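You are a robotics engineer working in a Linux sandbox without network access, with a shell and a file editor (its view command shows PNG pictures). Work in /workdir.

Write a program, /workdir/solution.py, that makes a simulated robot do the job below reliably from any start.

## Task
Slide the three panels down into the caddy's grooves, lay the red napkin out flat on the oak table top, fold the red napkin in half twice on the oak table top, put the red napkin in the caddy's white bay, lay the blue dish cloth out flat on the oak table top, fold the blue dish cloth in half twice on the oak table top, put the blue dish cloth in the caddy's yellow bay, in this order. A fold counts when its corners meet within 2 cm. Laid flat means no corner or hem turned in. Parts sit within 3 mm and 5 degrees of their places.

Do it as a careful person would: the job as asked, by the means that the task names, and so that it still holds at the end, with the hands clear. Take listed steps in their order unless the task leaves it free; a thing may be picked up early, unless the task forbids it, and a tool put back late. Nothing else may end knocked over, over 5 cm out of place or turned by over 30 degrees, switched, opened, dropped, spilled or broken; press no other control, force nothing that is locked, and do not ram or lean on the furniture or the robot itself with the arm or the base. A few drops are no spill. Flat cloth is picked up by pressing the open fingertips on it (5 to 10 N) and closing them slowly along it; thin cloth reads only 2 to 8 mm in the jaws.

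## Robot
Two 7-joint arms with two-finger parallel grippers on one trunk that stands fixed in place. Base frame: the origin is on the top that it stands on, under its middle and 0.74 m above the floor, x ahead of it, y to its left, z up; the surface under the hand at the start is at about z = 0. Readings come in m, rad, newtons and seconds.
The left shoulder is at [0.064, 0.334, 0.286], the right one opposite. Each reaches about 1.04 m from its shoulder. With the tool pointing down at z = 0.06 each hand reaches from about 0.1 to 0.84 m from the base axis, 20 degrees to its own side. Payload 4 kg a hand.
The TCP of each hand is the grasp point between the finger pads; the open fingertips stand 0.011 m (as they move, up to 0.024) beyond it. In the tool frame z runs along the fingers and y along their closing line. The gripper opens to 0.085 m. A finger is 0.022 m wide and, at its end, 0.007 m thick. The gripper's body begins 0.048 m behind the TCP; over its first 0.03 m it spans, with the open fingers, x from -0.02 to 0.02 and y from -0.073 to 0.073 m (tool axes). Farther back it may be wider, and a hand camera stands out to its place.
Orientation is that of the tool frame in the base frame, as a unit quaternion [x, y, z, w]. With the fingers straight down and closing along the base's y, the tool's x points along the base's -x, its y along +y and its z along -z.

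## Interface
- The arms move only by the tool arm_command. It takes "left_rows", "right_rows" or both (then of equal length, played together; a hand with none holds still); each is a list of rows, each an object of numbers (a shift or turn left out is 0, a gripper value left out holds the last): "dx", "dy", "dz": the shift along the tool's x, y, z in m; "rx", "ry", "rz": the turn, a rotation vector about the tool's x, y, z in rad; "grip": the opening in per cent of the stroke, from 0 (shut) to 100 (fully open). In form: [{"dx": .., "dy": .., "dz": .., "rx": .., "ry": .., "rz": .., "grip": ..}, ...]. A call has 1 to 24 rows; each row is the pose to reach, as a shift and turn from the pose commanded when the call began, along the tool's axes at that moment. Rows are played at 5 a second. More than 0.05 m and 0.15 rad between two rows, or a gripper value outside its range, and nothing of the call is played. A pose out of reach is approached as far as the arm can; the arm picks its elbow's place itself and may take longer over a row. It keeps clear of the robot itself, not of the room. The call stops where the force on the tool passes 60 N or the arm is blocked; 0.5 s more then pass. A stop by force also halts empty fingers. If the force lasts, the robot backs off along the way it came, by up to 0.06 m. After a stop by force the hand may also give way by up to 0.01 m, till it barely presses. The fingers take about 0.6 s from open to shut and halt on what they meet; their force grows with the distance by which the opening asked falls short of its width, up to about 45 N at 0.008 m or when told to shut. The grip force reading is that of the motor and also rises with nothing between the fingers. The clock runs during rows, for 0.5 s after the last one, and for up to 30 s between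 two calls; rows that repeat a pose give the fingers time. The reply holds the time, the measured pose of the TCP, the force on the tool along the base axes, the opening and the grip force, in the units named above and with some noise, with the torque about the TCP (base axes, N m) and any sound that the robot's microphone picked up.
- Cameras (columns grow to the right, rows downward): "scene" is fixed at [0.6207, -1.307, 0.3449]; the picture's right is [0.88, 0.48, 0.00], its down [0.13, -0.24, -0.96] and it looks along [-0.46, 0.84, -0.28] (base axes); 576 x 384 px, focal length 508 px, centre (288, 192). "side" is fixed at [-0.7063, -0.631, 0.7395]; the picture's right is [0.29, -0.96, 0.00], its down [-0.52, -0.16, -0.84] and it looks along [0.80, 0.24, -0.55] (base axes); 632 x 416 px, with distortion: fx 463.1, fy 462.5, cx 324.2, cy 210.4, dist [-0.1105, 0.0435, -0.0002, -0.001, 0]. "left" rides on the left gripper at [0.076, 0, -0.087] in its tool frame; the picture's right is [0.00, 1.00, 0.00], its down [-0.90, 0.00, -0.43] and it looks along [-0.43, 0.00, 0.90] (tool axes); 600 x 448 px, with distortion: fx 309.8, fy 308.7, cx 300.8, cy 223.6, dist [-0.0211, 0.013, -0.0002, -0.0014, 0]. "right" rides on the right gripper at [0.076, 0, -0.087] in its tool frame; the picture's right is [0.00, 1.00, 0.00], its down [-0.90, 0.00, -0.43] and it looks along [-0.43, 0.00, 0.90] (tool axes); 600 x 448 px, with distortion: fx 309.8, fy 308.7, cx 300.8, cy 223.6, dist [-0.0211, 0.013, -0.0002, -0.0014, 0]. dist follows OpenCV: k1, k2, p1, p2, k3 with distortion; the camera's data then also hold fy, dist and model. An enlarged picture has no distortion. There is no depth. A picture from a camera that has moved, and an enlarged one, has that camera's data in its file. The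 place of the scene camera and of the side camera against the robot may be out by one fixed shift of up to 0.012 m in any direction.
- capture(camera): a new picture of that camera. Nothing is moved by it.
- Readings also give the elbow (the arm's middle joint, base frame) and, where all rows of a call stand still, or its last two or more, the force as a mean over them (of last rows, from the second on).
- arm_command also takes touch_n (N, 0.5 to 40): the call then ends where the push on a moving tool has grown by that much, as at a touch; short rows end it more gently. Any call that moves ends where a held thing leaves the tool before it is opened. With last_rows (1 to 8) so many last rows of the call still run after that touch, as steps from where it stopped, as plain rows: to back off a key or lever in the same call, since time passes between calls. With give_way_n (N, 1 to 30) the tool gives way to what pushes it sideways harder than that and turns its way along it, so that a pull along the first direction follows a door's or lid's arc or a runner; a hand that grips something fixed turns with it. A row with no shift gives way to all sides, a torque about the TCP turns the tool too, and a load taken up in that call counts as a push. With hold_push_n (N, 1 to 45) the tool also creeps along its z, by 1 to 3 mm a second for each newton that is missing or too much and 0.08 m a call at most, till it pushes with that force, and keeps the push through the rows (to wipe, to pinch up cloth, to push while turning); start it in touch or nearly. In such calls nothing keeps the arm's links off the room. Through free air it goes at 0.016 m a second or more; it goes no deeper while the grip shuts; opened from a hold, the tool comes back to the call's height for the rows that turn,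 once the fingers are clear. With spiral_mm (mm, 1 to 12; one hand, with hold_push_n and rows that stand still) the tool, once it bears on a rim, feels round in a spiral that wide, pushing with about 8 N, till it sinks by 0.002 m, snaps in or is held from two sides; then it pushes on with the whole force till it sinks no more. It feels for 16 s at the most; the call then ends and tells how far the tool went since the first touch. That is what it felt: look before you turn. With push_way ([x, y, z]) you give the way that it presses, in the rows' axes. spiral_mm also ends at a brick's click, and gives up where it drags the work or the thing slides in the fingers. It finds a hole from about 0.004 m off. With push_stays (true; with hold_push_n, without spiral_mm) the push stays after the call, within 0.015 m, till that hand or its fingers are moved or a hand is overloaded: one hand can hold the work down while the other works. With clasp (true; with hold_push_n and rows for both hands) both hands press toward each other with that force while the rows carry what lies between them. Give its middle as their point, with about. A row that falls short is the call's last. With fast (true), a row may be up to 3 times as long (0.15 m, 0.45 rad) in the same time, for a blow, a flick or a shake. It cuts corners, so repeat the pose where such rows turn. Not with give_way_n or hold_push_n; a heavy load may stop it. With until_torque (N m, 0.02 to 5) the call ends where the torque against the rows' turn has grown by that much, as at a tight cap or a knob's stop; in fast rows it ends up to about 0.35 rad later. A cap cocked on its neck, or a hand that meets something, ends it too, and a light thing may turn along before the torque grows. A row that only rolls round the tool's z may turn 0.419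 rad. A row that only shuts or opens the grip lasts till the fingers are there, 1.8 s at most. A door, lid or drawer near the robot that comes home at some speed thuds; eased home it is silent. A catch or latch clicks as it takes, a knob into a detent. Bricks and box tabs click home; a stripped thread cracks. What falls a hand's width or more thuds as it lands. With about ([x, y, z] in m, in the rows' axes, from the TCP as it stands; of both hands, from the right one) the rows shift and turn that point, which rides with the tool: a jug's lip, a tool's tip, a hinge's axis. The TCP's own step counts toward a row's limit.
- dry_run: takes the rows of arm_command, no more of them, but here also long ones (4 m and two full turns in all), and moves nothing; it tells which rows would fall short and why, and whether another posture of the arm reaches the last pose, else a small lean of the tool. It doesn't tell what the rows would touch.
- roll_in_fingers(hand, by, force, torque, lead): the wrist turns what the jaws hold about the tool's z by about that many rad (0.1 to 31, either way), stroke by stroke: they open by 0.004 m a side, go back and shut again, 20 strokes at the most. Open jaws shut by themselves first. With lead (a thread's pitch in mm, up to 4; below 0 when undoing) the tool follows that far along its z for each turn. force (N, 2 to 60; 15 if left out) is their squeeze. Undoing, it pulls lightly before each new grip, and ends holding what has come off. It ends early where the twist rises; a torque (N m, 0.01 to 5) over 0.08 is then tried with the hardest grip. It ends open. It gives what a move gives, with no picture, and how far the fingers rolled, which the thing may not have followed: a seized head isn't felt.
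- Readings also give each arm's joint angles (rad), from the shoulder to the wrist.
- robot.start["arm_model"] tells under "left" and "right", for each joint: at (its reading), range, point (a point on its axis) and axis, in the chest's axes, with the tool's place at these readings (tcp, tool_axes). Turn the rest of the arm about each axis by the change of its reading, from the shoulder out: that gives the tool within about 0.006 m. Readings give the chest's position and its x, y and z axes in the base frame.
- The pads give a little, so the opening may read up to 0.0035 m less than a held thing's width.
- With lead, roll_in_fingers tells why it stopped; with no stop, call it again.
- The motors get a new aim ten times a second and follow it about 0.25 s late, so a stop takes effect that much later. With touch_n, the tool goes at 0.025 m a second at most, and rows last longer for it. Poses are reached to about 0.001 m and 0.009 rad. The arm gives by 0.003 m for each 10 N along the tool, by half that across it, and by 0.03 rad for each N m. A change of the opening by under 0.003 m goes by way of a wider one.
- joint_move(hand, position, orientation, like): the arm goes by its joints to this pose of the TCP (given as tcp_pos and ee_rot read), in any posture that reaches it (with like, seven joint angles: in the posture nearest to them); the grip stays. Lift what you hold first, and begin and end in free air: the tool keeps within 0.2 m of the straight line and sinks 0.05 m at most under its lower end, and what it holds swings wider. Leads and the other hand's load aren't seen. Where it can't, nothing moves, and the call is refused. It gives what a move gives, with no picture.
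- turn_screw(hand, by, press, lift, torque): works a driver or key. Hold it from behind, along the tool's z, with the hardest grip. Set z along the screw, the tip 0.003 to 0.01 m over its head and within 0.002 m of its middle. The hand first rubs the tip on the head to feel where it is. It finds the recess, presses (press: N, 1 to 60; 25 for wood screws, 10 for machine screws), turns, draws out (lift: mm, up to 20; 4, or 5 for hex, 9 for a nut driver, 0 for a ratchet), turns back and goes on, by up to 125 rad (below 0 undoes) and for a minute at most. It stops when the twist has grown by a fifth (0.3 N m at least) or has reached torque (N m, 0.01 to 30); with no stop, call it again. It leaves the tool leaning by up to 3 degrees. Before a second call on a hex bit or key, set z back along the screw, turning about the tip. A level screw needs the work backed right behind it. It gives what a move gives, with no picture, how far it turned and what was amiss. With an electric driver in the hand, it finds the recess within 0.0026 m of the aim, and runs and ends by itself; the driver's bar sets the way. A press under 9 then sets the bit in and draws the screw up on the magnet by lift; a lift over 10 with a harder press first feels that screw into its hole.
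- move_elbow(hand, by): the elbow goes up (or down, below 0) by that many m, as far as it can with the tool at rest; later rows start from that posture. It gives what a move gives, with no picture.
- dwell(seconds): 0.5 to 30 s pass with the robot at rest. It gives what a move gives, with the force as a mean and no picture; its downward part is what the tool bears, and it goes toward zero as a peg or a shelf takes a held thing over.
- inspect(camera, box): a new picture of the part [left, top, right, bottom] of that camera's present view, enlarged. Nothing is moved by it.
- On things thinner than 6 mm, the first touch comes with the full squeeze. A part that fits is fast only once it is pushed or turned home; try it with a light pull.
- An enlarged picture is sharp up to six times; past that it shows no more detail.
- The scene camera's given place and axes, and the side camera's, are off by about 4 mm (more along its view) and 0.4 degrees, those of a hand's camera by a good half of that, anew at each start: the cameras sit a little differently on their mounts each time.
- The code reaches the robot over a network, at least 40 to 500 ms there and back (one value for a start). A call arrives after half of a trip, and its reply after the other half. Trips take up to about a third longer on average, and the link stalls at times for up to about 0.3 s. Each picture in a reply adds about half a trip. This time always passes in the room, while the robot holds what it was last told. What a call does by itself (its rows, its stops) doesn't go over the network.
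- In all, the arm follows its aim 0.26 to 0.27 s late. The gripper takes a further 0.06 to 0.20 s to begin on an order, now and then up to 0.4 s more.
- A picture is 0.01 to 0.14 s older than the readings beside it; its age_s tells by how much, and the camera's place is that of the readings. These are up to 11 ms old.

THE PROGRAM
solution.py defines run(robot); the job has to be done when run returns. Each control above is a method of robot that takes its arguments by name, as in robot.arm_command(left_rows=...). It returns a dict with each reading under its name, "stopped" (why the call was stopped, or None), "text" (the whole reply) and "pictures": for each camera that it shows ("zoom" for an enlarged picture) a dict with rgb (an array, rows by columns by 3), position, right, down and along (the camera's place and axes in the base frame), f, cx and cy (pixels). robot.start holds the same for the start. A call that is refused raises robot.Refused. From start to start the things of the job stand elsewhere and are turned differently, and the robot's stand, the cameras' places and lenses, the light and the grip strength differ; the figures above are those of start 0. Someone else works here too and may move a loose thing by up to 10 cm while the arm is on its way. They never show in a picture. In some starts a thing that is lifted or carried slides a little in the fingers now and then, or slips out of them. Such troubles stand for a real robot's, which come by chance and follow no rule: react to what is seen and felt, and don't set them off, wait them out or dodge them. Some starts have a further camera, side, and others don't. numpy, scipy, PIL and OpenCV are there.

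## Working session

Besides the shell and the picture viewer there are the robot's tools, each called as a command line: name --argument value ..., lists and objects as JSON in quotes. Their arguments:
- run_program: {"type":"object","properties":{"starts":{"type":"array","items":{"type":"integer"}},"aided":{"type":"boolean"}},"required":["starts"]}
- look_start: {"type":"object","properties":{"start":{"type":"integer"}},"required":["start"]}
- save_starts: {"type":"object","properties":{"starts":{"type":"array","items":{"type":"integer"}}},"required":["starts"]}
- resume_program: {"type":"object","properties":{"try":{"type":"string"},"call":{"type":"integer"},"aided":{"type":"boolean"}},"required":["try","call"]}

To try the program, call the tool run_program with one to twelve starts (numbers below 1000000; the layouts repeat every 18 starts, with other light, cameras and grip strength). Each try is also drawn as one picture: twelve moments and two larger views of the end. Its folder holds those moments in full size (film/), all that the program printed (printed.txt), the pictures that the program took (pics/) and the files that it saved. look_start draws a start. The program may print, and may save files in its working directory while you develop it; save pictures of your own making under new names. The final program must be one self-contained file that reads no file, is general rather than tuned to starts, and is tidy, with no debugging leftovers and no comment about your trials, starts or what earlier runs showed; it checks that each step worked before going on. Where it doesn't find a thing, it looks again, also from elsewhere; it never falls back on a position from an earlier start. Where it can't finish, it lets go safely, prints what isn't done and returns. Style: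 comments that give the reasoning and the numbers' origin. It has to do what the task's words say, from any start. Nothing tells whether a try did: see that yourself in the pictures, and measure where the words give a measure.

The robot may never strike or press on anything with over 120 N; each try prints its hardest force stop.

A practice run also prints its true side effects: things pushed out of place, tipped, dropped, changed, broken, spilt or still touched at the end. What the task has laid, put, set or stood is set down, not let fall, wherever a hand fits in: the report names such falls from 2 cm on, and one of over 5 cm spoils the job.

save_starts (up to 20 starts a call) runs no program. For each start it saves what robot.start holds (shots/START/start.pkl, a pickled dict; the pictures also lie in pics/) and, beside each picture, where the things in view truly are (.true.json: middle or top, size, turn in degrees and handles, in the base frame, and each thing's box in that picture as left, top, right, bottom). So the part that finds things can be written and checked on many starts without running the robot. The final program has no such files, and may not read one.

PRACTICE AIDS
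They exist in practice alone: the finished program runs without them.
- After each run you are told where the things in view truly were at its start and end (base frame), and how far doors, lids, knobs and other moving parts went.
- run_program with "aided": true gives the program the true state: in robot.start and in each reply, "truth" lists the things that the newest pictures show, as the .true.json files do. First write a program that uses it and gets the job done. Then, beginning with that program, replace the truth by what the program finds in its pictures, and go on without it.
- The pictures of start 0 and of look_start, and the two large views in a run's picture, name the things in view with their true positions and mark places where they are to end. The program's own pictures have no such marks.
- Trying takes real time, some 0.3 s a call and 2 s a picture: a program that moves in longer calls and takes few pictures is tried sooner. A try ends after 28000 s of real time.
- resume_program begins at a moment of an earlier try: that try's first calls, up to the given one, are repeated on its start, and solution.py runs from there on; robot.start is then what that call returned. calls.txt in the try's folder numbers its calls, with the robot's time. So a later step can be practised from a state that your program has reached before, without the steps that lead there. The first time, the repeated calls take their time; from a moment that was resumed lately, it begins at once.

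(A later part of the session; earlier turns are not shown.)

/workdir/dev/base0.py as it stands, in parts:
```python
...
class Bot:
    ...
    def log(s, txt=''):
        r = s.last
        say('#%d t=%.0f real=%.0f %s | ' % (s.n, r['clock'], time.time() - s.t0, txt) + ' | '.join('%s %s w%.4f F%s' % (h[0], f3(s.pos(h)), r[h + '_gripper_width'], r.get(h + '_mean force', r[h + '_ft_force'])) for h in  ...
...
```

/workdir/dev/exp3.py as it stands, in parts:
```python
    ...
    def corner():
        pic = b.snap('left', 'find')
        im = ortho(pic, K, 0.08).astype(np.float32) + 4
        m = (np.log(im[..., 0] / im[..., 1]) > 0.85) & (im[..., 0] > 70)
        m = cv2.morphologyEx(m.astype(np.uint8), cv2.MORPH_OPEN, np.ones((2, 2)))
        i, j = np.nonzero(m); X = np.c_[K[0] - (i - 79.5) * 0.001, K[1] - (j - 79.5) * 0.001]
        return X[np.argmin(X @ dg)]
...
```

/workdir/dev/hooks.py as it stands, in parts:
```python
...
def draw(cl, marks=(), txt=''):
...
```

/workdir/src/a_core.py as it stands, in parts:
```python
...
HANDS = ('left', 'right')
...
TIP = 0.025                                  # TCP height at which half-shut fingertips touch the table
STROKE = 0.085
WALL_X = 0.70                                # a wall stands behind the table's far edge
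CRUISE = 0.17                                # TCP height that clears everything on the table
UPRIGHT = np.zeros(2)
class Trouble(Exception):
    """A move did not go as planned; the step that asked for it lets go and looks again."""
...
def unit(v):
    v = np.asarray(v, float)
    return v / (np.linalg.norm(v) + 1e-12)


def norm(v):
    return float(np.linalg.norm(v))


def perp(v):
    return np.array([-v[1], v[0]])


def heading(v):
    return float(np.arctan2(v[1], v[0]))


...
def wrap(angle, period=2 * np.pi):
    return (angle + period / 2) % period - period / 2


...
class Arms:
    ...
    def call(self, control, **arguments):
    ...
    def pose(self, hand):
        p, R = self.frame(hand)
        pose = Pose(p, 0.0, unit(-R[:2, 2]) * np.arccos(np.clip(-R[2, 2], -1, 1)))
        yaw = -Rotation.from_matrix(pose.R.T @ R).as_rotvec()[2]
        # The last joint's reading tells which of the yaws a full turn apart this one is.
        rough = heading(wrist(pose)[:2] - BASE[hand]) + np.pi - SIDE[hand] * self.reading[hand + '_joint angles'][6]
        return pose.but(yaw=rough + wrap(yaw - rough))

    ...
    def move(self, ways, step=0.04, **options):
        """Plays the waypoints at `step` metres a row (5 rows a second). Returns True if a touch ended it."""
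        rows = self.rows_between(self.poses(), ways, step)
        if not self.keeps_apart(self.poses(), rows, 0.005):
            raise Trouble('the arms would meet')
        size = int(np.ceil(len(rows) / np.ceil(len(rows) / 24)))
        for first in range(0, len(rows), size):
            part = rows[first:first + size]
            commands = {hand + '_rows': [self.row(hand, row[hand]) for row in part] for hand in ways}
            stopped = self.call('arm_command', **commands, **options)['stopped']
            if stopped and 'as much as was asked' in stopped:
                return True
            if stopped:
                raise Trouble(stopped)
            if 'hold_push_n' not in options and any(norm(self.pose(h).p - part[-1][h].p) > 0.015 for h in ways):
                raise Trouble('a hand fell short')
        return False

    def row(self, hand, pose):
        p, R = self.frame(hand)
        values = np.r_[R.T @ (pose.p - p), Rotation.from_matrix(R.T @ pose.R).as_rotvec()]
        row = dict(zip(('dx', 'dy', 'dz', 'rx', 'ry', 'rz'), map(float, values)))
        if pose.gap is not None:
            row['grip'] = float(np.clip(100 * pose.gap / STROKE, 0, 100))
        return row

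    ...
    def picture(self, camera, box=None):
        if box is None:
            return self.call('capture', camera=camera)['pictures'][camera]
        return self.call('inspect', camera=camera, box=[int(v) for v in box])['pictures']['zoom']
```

```bash
cd /workdir; python3 - <<'E'
s=open('src/a_core.py').read()
old=s[s.index("        size = int(np.ceil(len(rows) / np.ceil"):s.index("    def row(self")]
new='''        while rows:
            part = rows[:int(np.ceil(len(rows) / np.ceil(len(rows) / 24)))]
            holding = [hand for hand in HANDS if EMPTY < self.width(hand) < 0.03]
            commands = {hand + '_rows': [self.row(hand, row[hand]) for row in part] for hand in ways}
            stopped = self.call('arm_command', **commands, **options)['stopped']
            off = [max(norm(self.pose(hand).p - row[hand].p) for hand in ways) for row in part]
            if stopped and 'as much as was asked' in stopped:
                return True
            if stopped and 'left the tool' in stopped and all(self.width(hand) > EMPTY for hand in holding):
                rows = rows[int(np.argmin(off)) + 1:]    # a loop of cloth has only slid down to one layer
            elif stopped or (off[-1] > 0.015 and 'hold_push_n' not in options):
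                raise Trouble(stopped or 'a hand fell short')
            else:
                rows = rows[len(part):]
        return False

'''
s=s.replace(old,new).replace("STROKE = 0.085\n","STROKE = 0.085\nEMPTY = 0.0005                               # shut jaws read up to 0.3 mm, one layer of cloth 0.7 mm\n")
open('src/a_core.py','w').write(s)
E
cat > src/b_see.py <<'E'
# ---------------------------------------------------------------------------------------------
# Pictures
# ---------------------------------------------------------------------------------------------

def project(picture, points):
    """Base-frame points to pixels, with (0, 0) at the middle of the first pixel."""
    rays = np.asarray(points, float) - picture['position']
    depth = np.maximum(rays @ picture['along'], 1e-3)
    x, y = rays @ picture['right'] / depth, rays @ picture['down'] / depth
    if picture.get('dist') is not None:
        k1, k2, p1, p2, k3 = picture['dist']
        r2 = np.minimum(x * x + y * y, 3.0)
        gain = 1 + r2 * (k1 + r2 * (k2 + r2 * k3))
        x, y = x * gain + 2 * p1 * x * y + p2 * (r2 + 2 * x * x), y * gain + p1 * (r2 + 2 * y * y) + 2 * p2 * x * y
    return np.stack([picture['cx'] + picture['f'] * x, picture['cy'] + picture.get('fy', picture['f']) * y], -1) - 0.5


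def disc(radius):
    return cv2.getStructuringElement(cv2.MORPH_ELLIPSE, (2 * radius + 1, 2 * radius + 1))


def opened(mask, radius):
    return cv2.morphologyEx(mask.astype(np.uint8), cv2.MORPH_OPEN, disc(radius))


class TopView:
    """A picture redrawn as a true-to-scale map of a level plane: up is +x, left is +y."""

    def __init__(self, picture, centre, half, z=0.002, scale=0.001):
        self.centre, self.scale, self.size = np.array(centre[:2], float), scale, int(2 * half / scale)
        rows, columns = np.mgrid[:self.size, :self.size]
        xy = self.place(np.stack([columns, rows], -1))
        uv = project(picture, np.dstack([xy, np.full(rows.shape, z)])).astype(np.float32)
        height, width = picture['rgb'].shape[:2]
        self.seen = (uv[..., 0] > 1) & (uv[..., 0] < width - 2) & (uv[..., 1] > 1) & (uv[..., 1] < height - 2)
        self.rgb = cv2.remap(picture['rgb'], uv[..., 0], uv[..., 1], cv2.INTER_LINEAR)

    def place(self, pixel):
        return self.centre - (np.asarray(pixel, float)[..., ::-1] - (self.size - 1) / 2) * self.scale

    def pixel(self, place):
        return ((self.centre - np.asarray(place)[..., :2]) / self.scale + (self.size - 1) / 2)[..., ::-1]

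    def sample(self, image, place):
        uv = np.clip(np.round(self.pixel(place)).astype(int), 0, self.size - 1)
        return image[uv[..., 1], uv[..., 0]]


def tints(rgb, seen):
    """log(R/G), log(G/B) and brightness, each against the oak, which takes out light and colour cast."""
    smooth = cv2.GaussianBlur(rgb.astype(np.float32), (0, 0), 0.8) + 4
    rg, gb, light = np.log(smooth[..., 0] / smooth[..., 1]), np.log(smooth[..., 1] / smooth[..., 2]), smooth.mean(2)
    oak = seen & (gb > 0.36) & (gb < 1.0) & (rg > 0.12) & (rg < 0.75)
    usual = [np.median(v[oak]) for v in (rg, gb, light)] if oak.sum() > 200 else [0.43, 0.6, 110]
    return rg - usual[0], gb - usual[1], light / usual[2]


class Tip:
    """A point of a cloth's outline. Quality, 0 to 1, tells how much it looks like a true corner."""

    def __init__(self, p, inward, quality):
        self.p, self.inward, self.quality = p, inward, quality


class Quad:
    """Four straight lines fitted to an outline, and how the outline departs from them."""

    def __init__(self, outline):
        box = cv2.boxPoints(cv2.minAreaRect((outline * 1000).astype(np.float32))).astype(float) / 1000
        box = box[np.argsort([heading(p - box.mean(0)) for p in box])]
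        normals, offsets, self.bulge = [], [], 0.0
        for a, b in zip(box, np.roll(box, -1, 0)):
            u, length = unit(b - a), norm(b - a)
            along, depth = (outline - a) @ u, (outline - a) @ perp(u)
            side = (np.abs(along / length - 0.5) < 0.35) & (depth < 0.4 * min(norm(box[1] - box[0]), norm(box[2] - box[1])))
            if side.sum() < 10:
                raise ValueError('not four-sided')
            along, depth = along[side], depth[side]
            weight = np.ones(len(along))
            for _ in range(8):      # reweighting lets a turned-in corner drop out of the fit
                slope, level = np.polyfit(along, depth, 1, w=weight)
                error = depth - level - slope * along
                weight = 1 / (1 + (error / 0.003) ** 2)
            self.bulge = max(self.bulge, np.abs(error[np.abs(along / length - 0.5) < 0.22]).max(initial=0))
            normals.append(perp(unit(u + slope * perp(u))))
            offsets.append(normals[-1] @ (a + level * perp(u)))
        self.corners = np.array([np.linalg.solve([normals[i - 1], normals[i]], [offsets[i - 1], offsets[i]]) for i in range(4)])
        self.inward = np.array([unit(normals[i - 1] + normals[i]) for i in range(4)])
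        self.skew = max(abs(normals[i - 1] @ normals[i]) for i in range(4))
        # How far the cloth stops short of each corner, measured along the diagonal.
        self.missing = np.array([((outline - c) @ d).min() for c, d in zip(self.corners, self.inward)])
        self.edges = np.roll(self.corners, -1, 0) - self.corners
        self.sides = np.linalg.norm(self.edges, axis=1)
        self.centre = self.corners.mean(0)

    def axis(self, way):
        """The quad's axis nearest to `way`, with its extent along and across that axis."""
        axes = [(self.edges[i] - self.edges[i + 2]) / 2 for i in range(2)]
        along, across = sorted(axes, key=lambda a: -abs(unit(a) @ way))
        return unit(along) * np.sign(along @ way), norm(along), norm(across)


class Cloth:
    """The red or the blue cloth, with its white stripes, as it lies in a top view. Area 0: not seen."""

    def __init__(self, view, colour):
        self.view, self.area = view, 0.0
        rg, gb, light = tints(view.rgb, view.seen)
        dyed = ((rg - gb > 0.45) & (rg > 0.15)) if colour == 'red' else ((gb < -0.65) & (rg < -0.4))
        dyed = opened(dyed & view.seen, 1)
        # White counts only within a stripe's width (18 mm) of the dye.
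        near = cv2.dilate(opened(dyed, 2), disc(round(0.018 / view.scale))) > 0
        white = near & view.seen & (gb < -0.22) & (light > 0.45)
        both = cv2.morphologyEx((dyed | white).astype(np.uint8), cv2.MORPH_CLOSE, disc(1))
        both = cv2.morphologyEx(both, cv2.MORPH_OPEN, np.ones((2, 2), np.uint8), anchor=(0, 0)) | dyed
        contours = cv2.findContours(both, cv2.RETR_EXTERNAL, cv2.CHAIN_APPROX_NONE)[0]
        contour = max(contours, key=cv2.contourArea, default=None)
        if contour is None or cv2.contourArea(contour) * view.scale ** 2 < 0.002:
            return
        self.mask = cv2.drawContours(np.zeros_like(both), [contour], -1, 1, -1)
        self.white = white & (dyed == 0) & (self.mask > 0)
        self.area = self.mask.sum() * view.scale ** 2
        self.depth = cv2.distanceTransform(self.mask, cv2.DIST_L2, 5) * view.scale
        self.cut_off = bool((np.pad(cv2.dilate(self.mask, disc(2)), 1, 'edge') > 0)[~np.pad(view.seen, 1)].any())
        self.points = view.place(np.argwhere(self.mask[::4, ::4])[:, ::-1] * 4)
        self.centre = self.points.mean(0)
        ring = view.place(np.vstack([contour[:, 0], contour[:1, 0]]))
        run = np.r_[0, np.cumsum(np.linalg.norm(np.diff(ring, axis=0), axis=1))]
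        self.outline = np.stack([np.interp(np.arange(0, run[-1], 0.001), run, ring[:, k]) for k in range(2)], 1)
        if self.bends(8).sum() < 0:
            self.outline = self.outline[::-1]      # counter-clockwise, a point each millimetre

    def bends(self, reach):
        """The outline's turning angle at each point, between chords of `reach` millimetres."""
        a, b = self.outline - np.roll(self.outline, reach, 0), np.roll(self.outline, -reach, 0) - self.outline
        return np.arctan2(a[:, 0] * b[:, 1] - a[:, 1] * b[:, 0], (a * b).sum(1))

    def tips(self):
        """The outline's points. A true corner is sharp and turns by a right angle at every scale."""
        fine, middle, wide = self.bends(8), self.bends(22), self.bends(45)
        count, taken, tips = len(fine), [], []
        for i in np.argsort(-(middle + 0.5 * fine)):
            if middle[i] < 0.45 or any(abs(wrap(i - j, count)) < 25 for j in taken):
                continue
            p = self.outline[i]
            inward = unit(unit(self.outline[(i + 30) % count] - p) + unit(self.outline[i - 30] - p))
            quality = np.exp(-(max(np.pi / 2 - middle[i], 0) / 0.55) ** 2) * np.clip(fine[i] / 1.25, 0, 1) ** 1.5
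            quality *= 0.5 + 0.5 * np.exp(-((wide[i] - np.pi / 2) / 0.4) ** 2)
            taken.append(i)
            tips.append(Tip(p, inward, quality))
        return tips

    def quad(self):
        """The fitted quad, or None if the cloth is nothing like a rectangle."""
        try:
            quad = Quad(self.outline)
        except (ValueError, np.linalg.LinAlgError):
            return None
        return quad if quad.skew < 0.35 and quad.bulge < 0.03 else None
E
cat > dev/lib.py <<'E'
import glob, pickle, os, sys
src = '\n\n'.join(open(f).read() for f in sorted(glob.glob('/workdir/src/*.py')))
exec(compile(src, 'src', 'exec'))
_cwd = os.getcwd(); os.chdir('/tmp'); exec(open('/workdir/dev/hooks.py').read()); os.chdir(_cwd)
def load(f):
    p = pickle.load(open(f, 'rb'))
    if p['rgb'].ndim < 3: p['rgb'] = cv2.imdecode(p['rgb'], 1)
    return p
def tile(ims, cols, out='/workdir/dev/v/a.jpg', size=None):
    if size: ims = [cv2.resize(i, (size, int(size * i.shape[0] / i.shape[1])), interpolation=cv2.INTER_AREA) for i in ims]
    h, w = max(i.shape[0] for i in ims), max(i.shape[1] for i in ims)
    ims = [np.pad(i, ((0, h - i.shape[0]), (0, w - i.shape[1]), (0, 0))) for i in ims]
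    while len(ims) % cols: ims.append(np.zeros_like(ims[0]))
    cv2.imwrite(out, np.vstack([np.hstack(ims[i:i + cols]) for i in range(0, len(ims), cols)]), [cv2.IMWRITE_JPEG_QUALITY, 90])
E
cat > dev/t3.py <<'E'
from lib import *
ims=[]
for s in (0,1,2,3,4,5,6,7,8,9,10,15):
    fs=sorted(glob.glob(f'/workdir/runs/007_start{s}/p*.pkl'))
    for f in fs[2:]:
        pic=load(f); cl=Cloth(TopView(pic,[0.39,-0.07*(s%2)],0.22),'red' if s%2==0 else 'blue')
        if cl.quad() is None or '_c' in f: continue
        cl.name='/tmp/a.jpg'; draw(cl,txt='%d'%s); ims.append(cv2.imread('/tmp/a.jpg'))
print(len(ims)); tile(ims[:48],8,size=250)
E
cd dev; python3 t3.py
```

```text
49
```

View /workdir/dev/v/a.jpg

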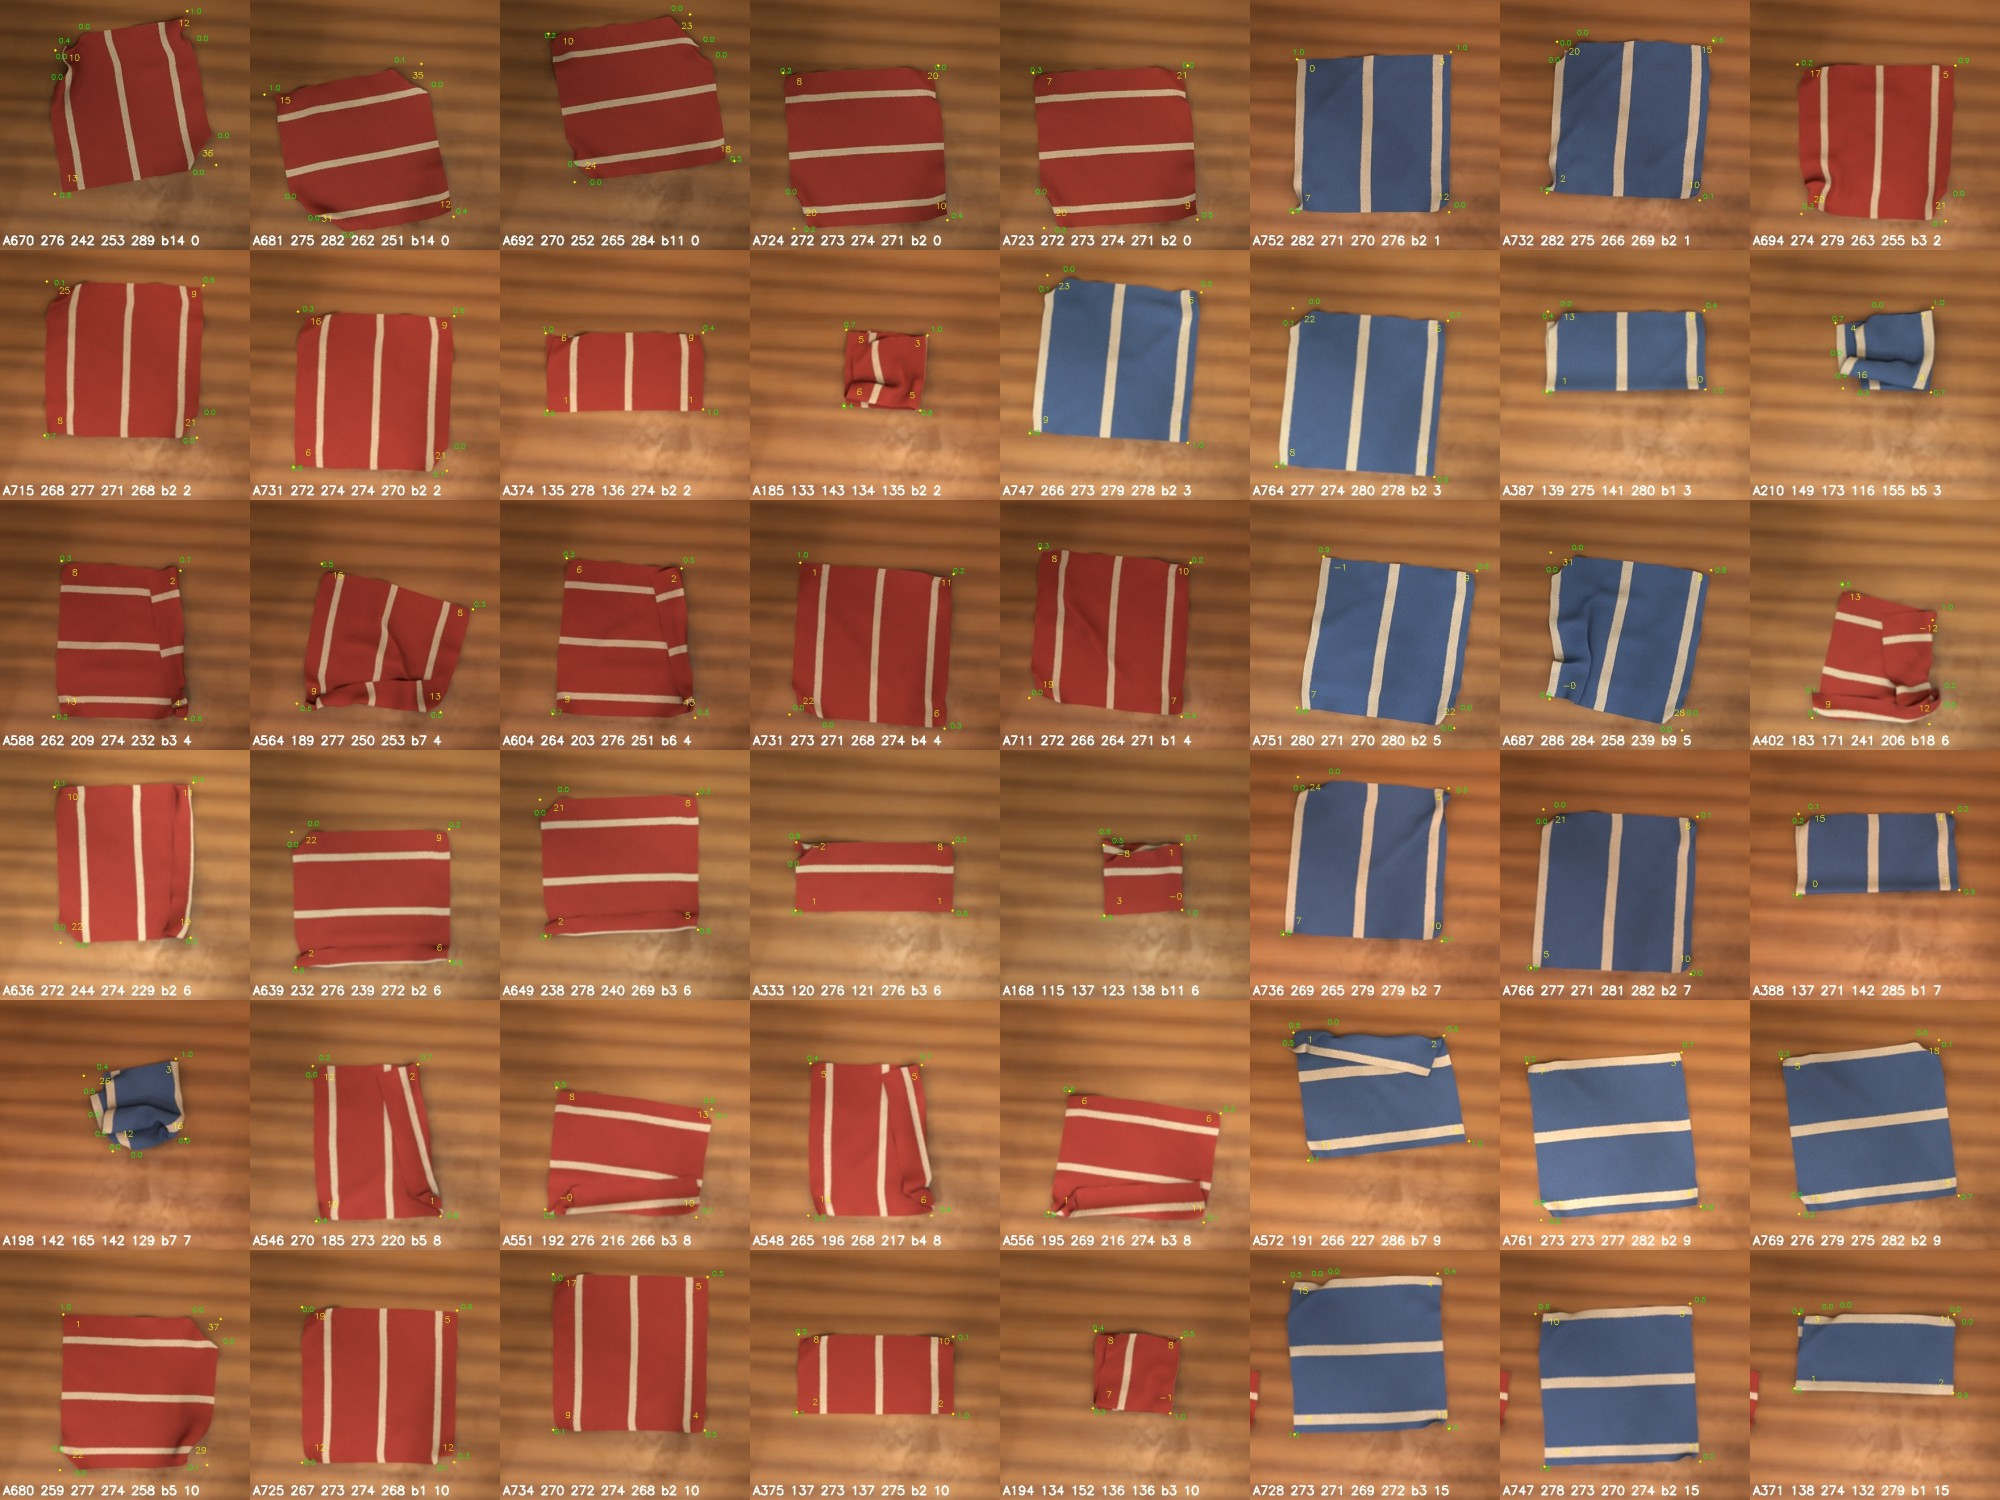

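```bash
cd /workdir/dev; cat > t4.py <<'E'
from lib import *
ims=[]
def creases(cl):
    g=np.log(cv2.GaussianBlur(cl.view.rgb.astype(np.float32).max(2),(0,0),1.2)+8)
    ok=(cl.depth>0.005)&(cv2.dilate(cl.white.astype(np.uint8),disc(4))==0)
    m=np.hypot(cv2.Sobel(g,cv2.CV_32F,1,0),cv2.Sobel(g,cv2.CV_32F,0,1))/8
    return np.clip((m-0.006)/0.012,0,1)*ok, ok
for s in (0,2,4,6,8,10,1,3,5,7,9,15):
    fs=sorted(glob.glob(f'/workdir/runs/007_start{s}/p*it*.pkl'))
    for f in fs[:4]:
        pic=load(f); cl=Cloth(TopView(pic,[0.39,-0.07*(s%2)],0.25),'red' if s%2==0 else 'blue')
        c,ok=creases(cl); im=cl.view.rgb.astype(float); im[...,1]+=c*180; im=np.clip(im,0,255).astype(np.uint8)
        ims.append(im[:,:,::-1].copy())
print(len(ims)); tile(ims[:40],8,size=250)
E
python3 t4.py
```

```text
40
```

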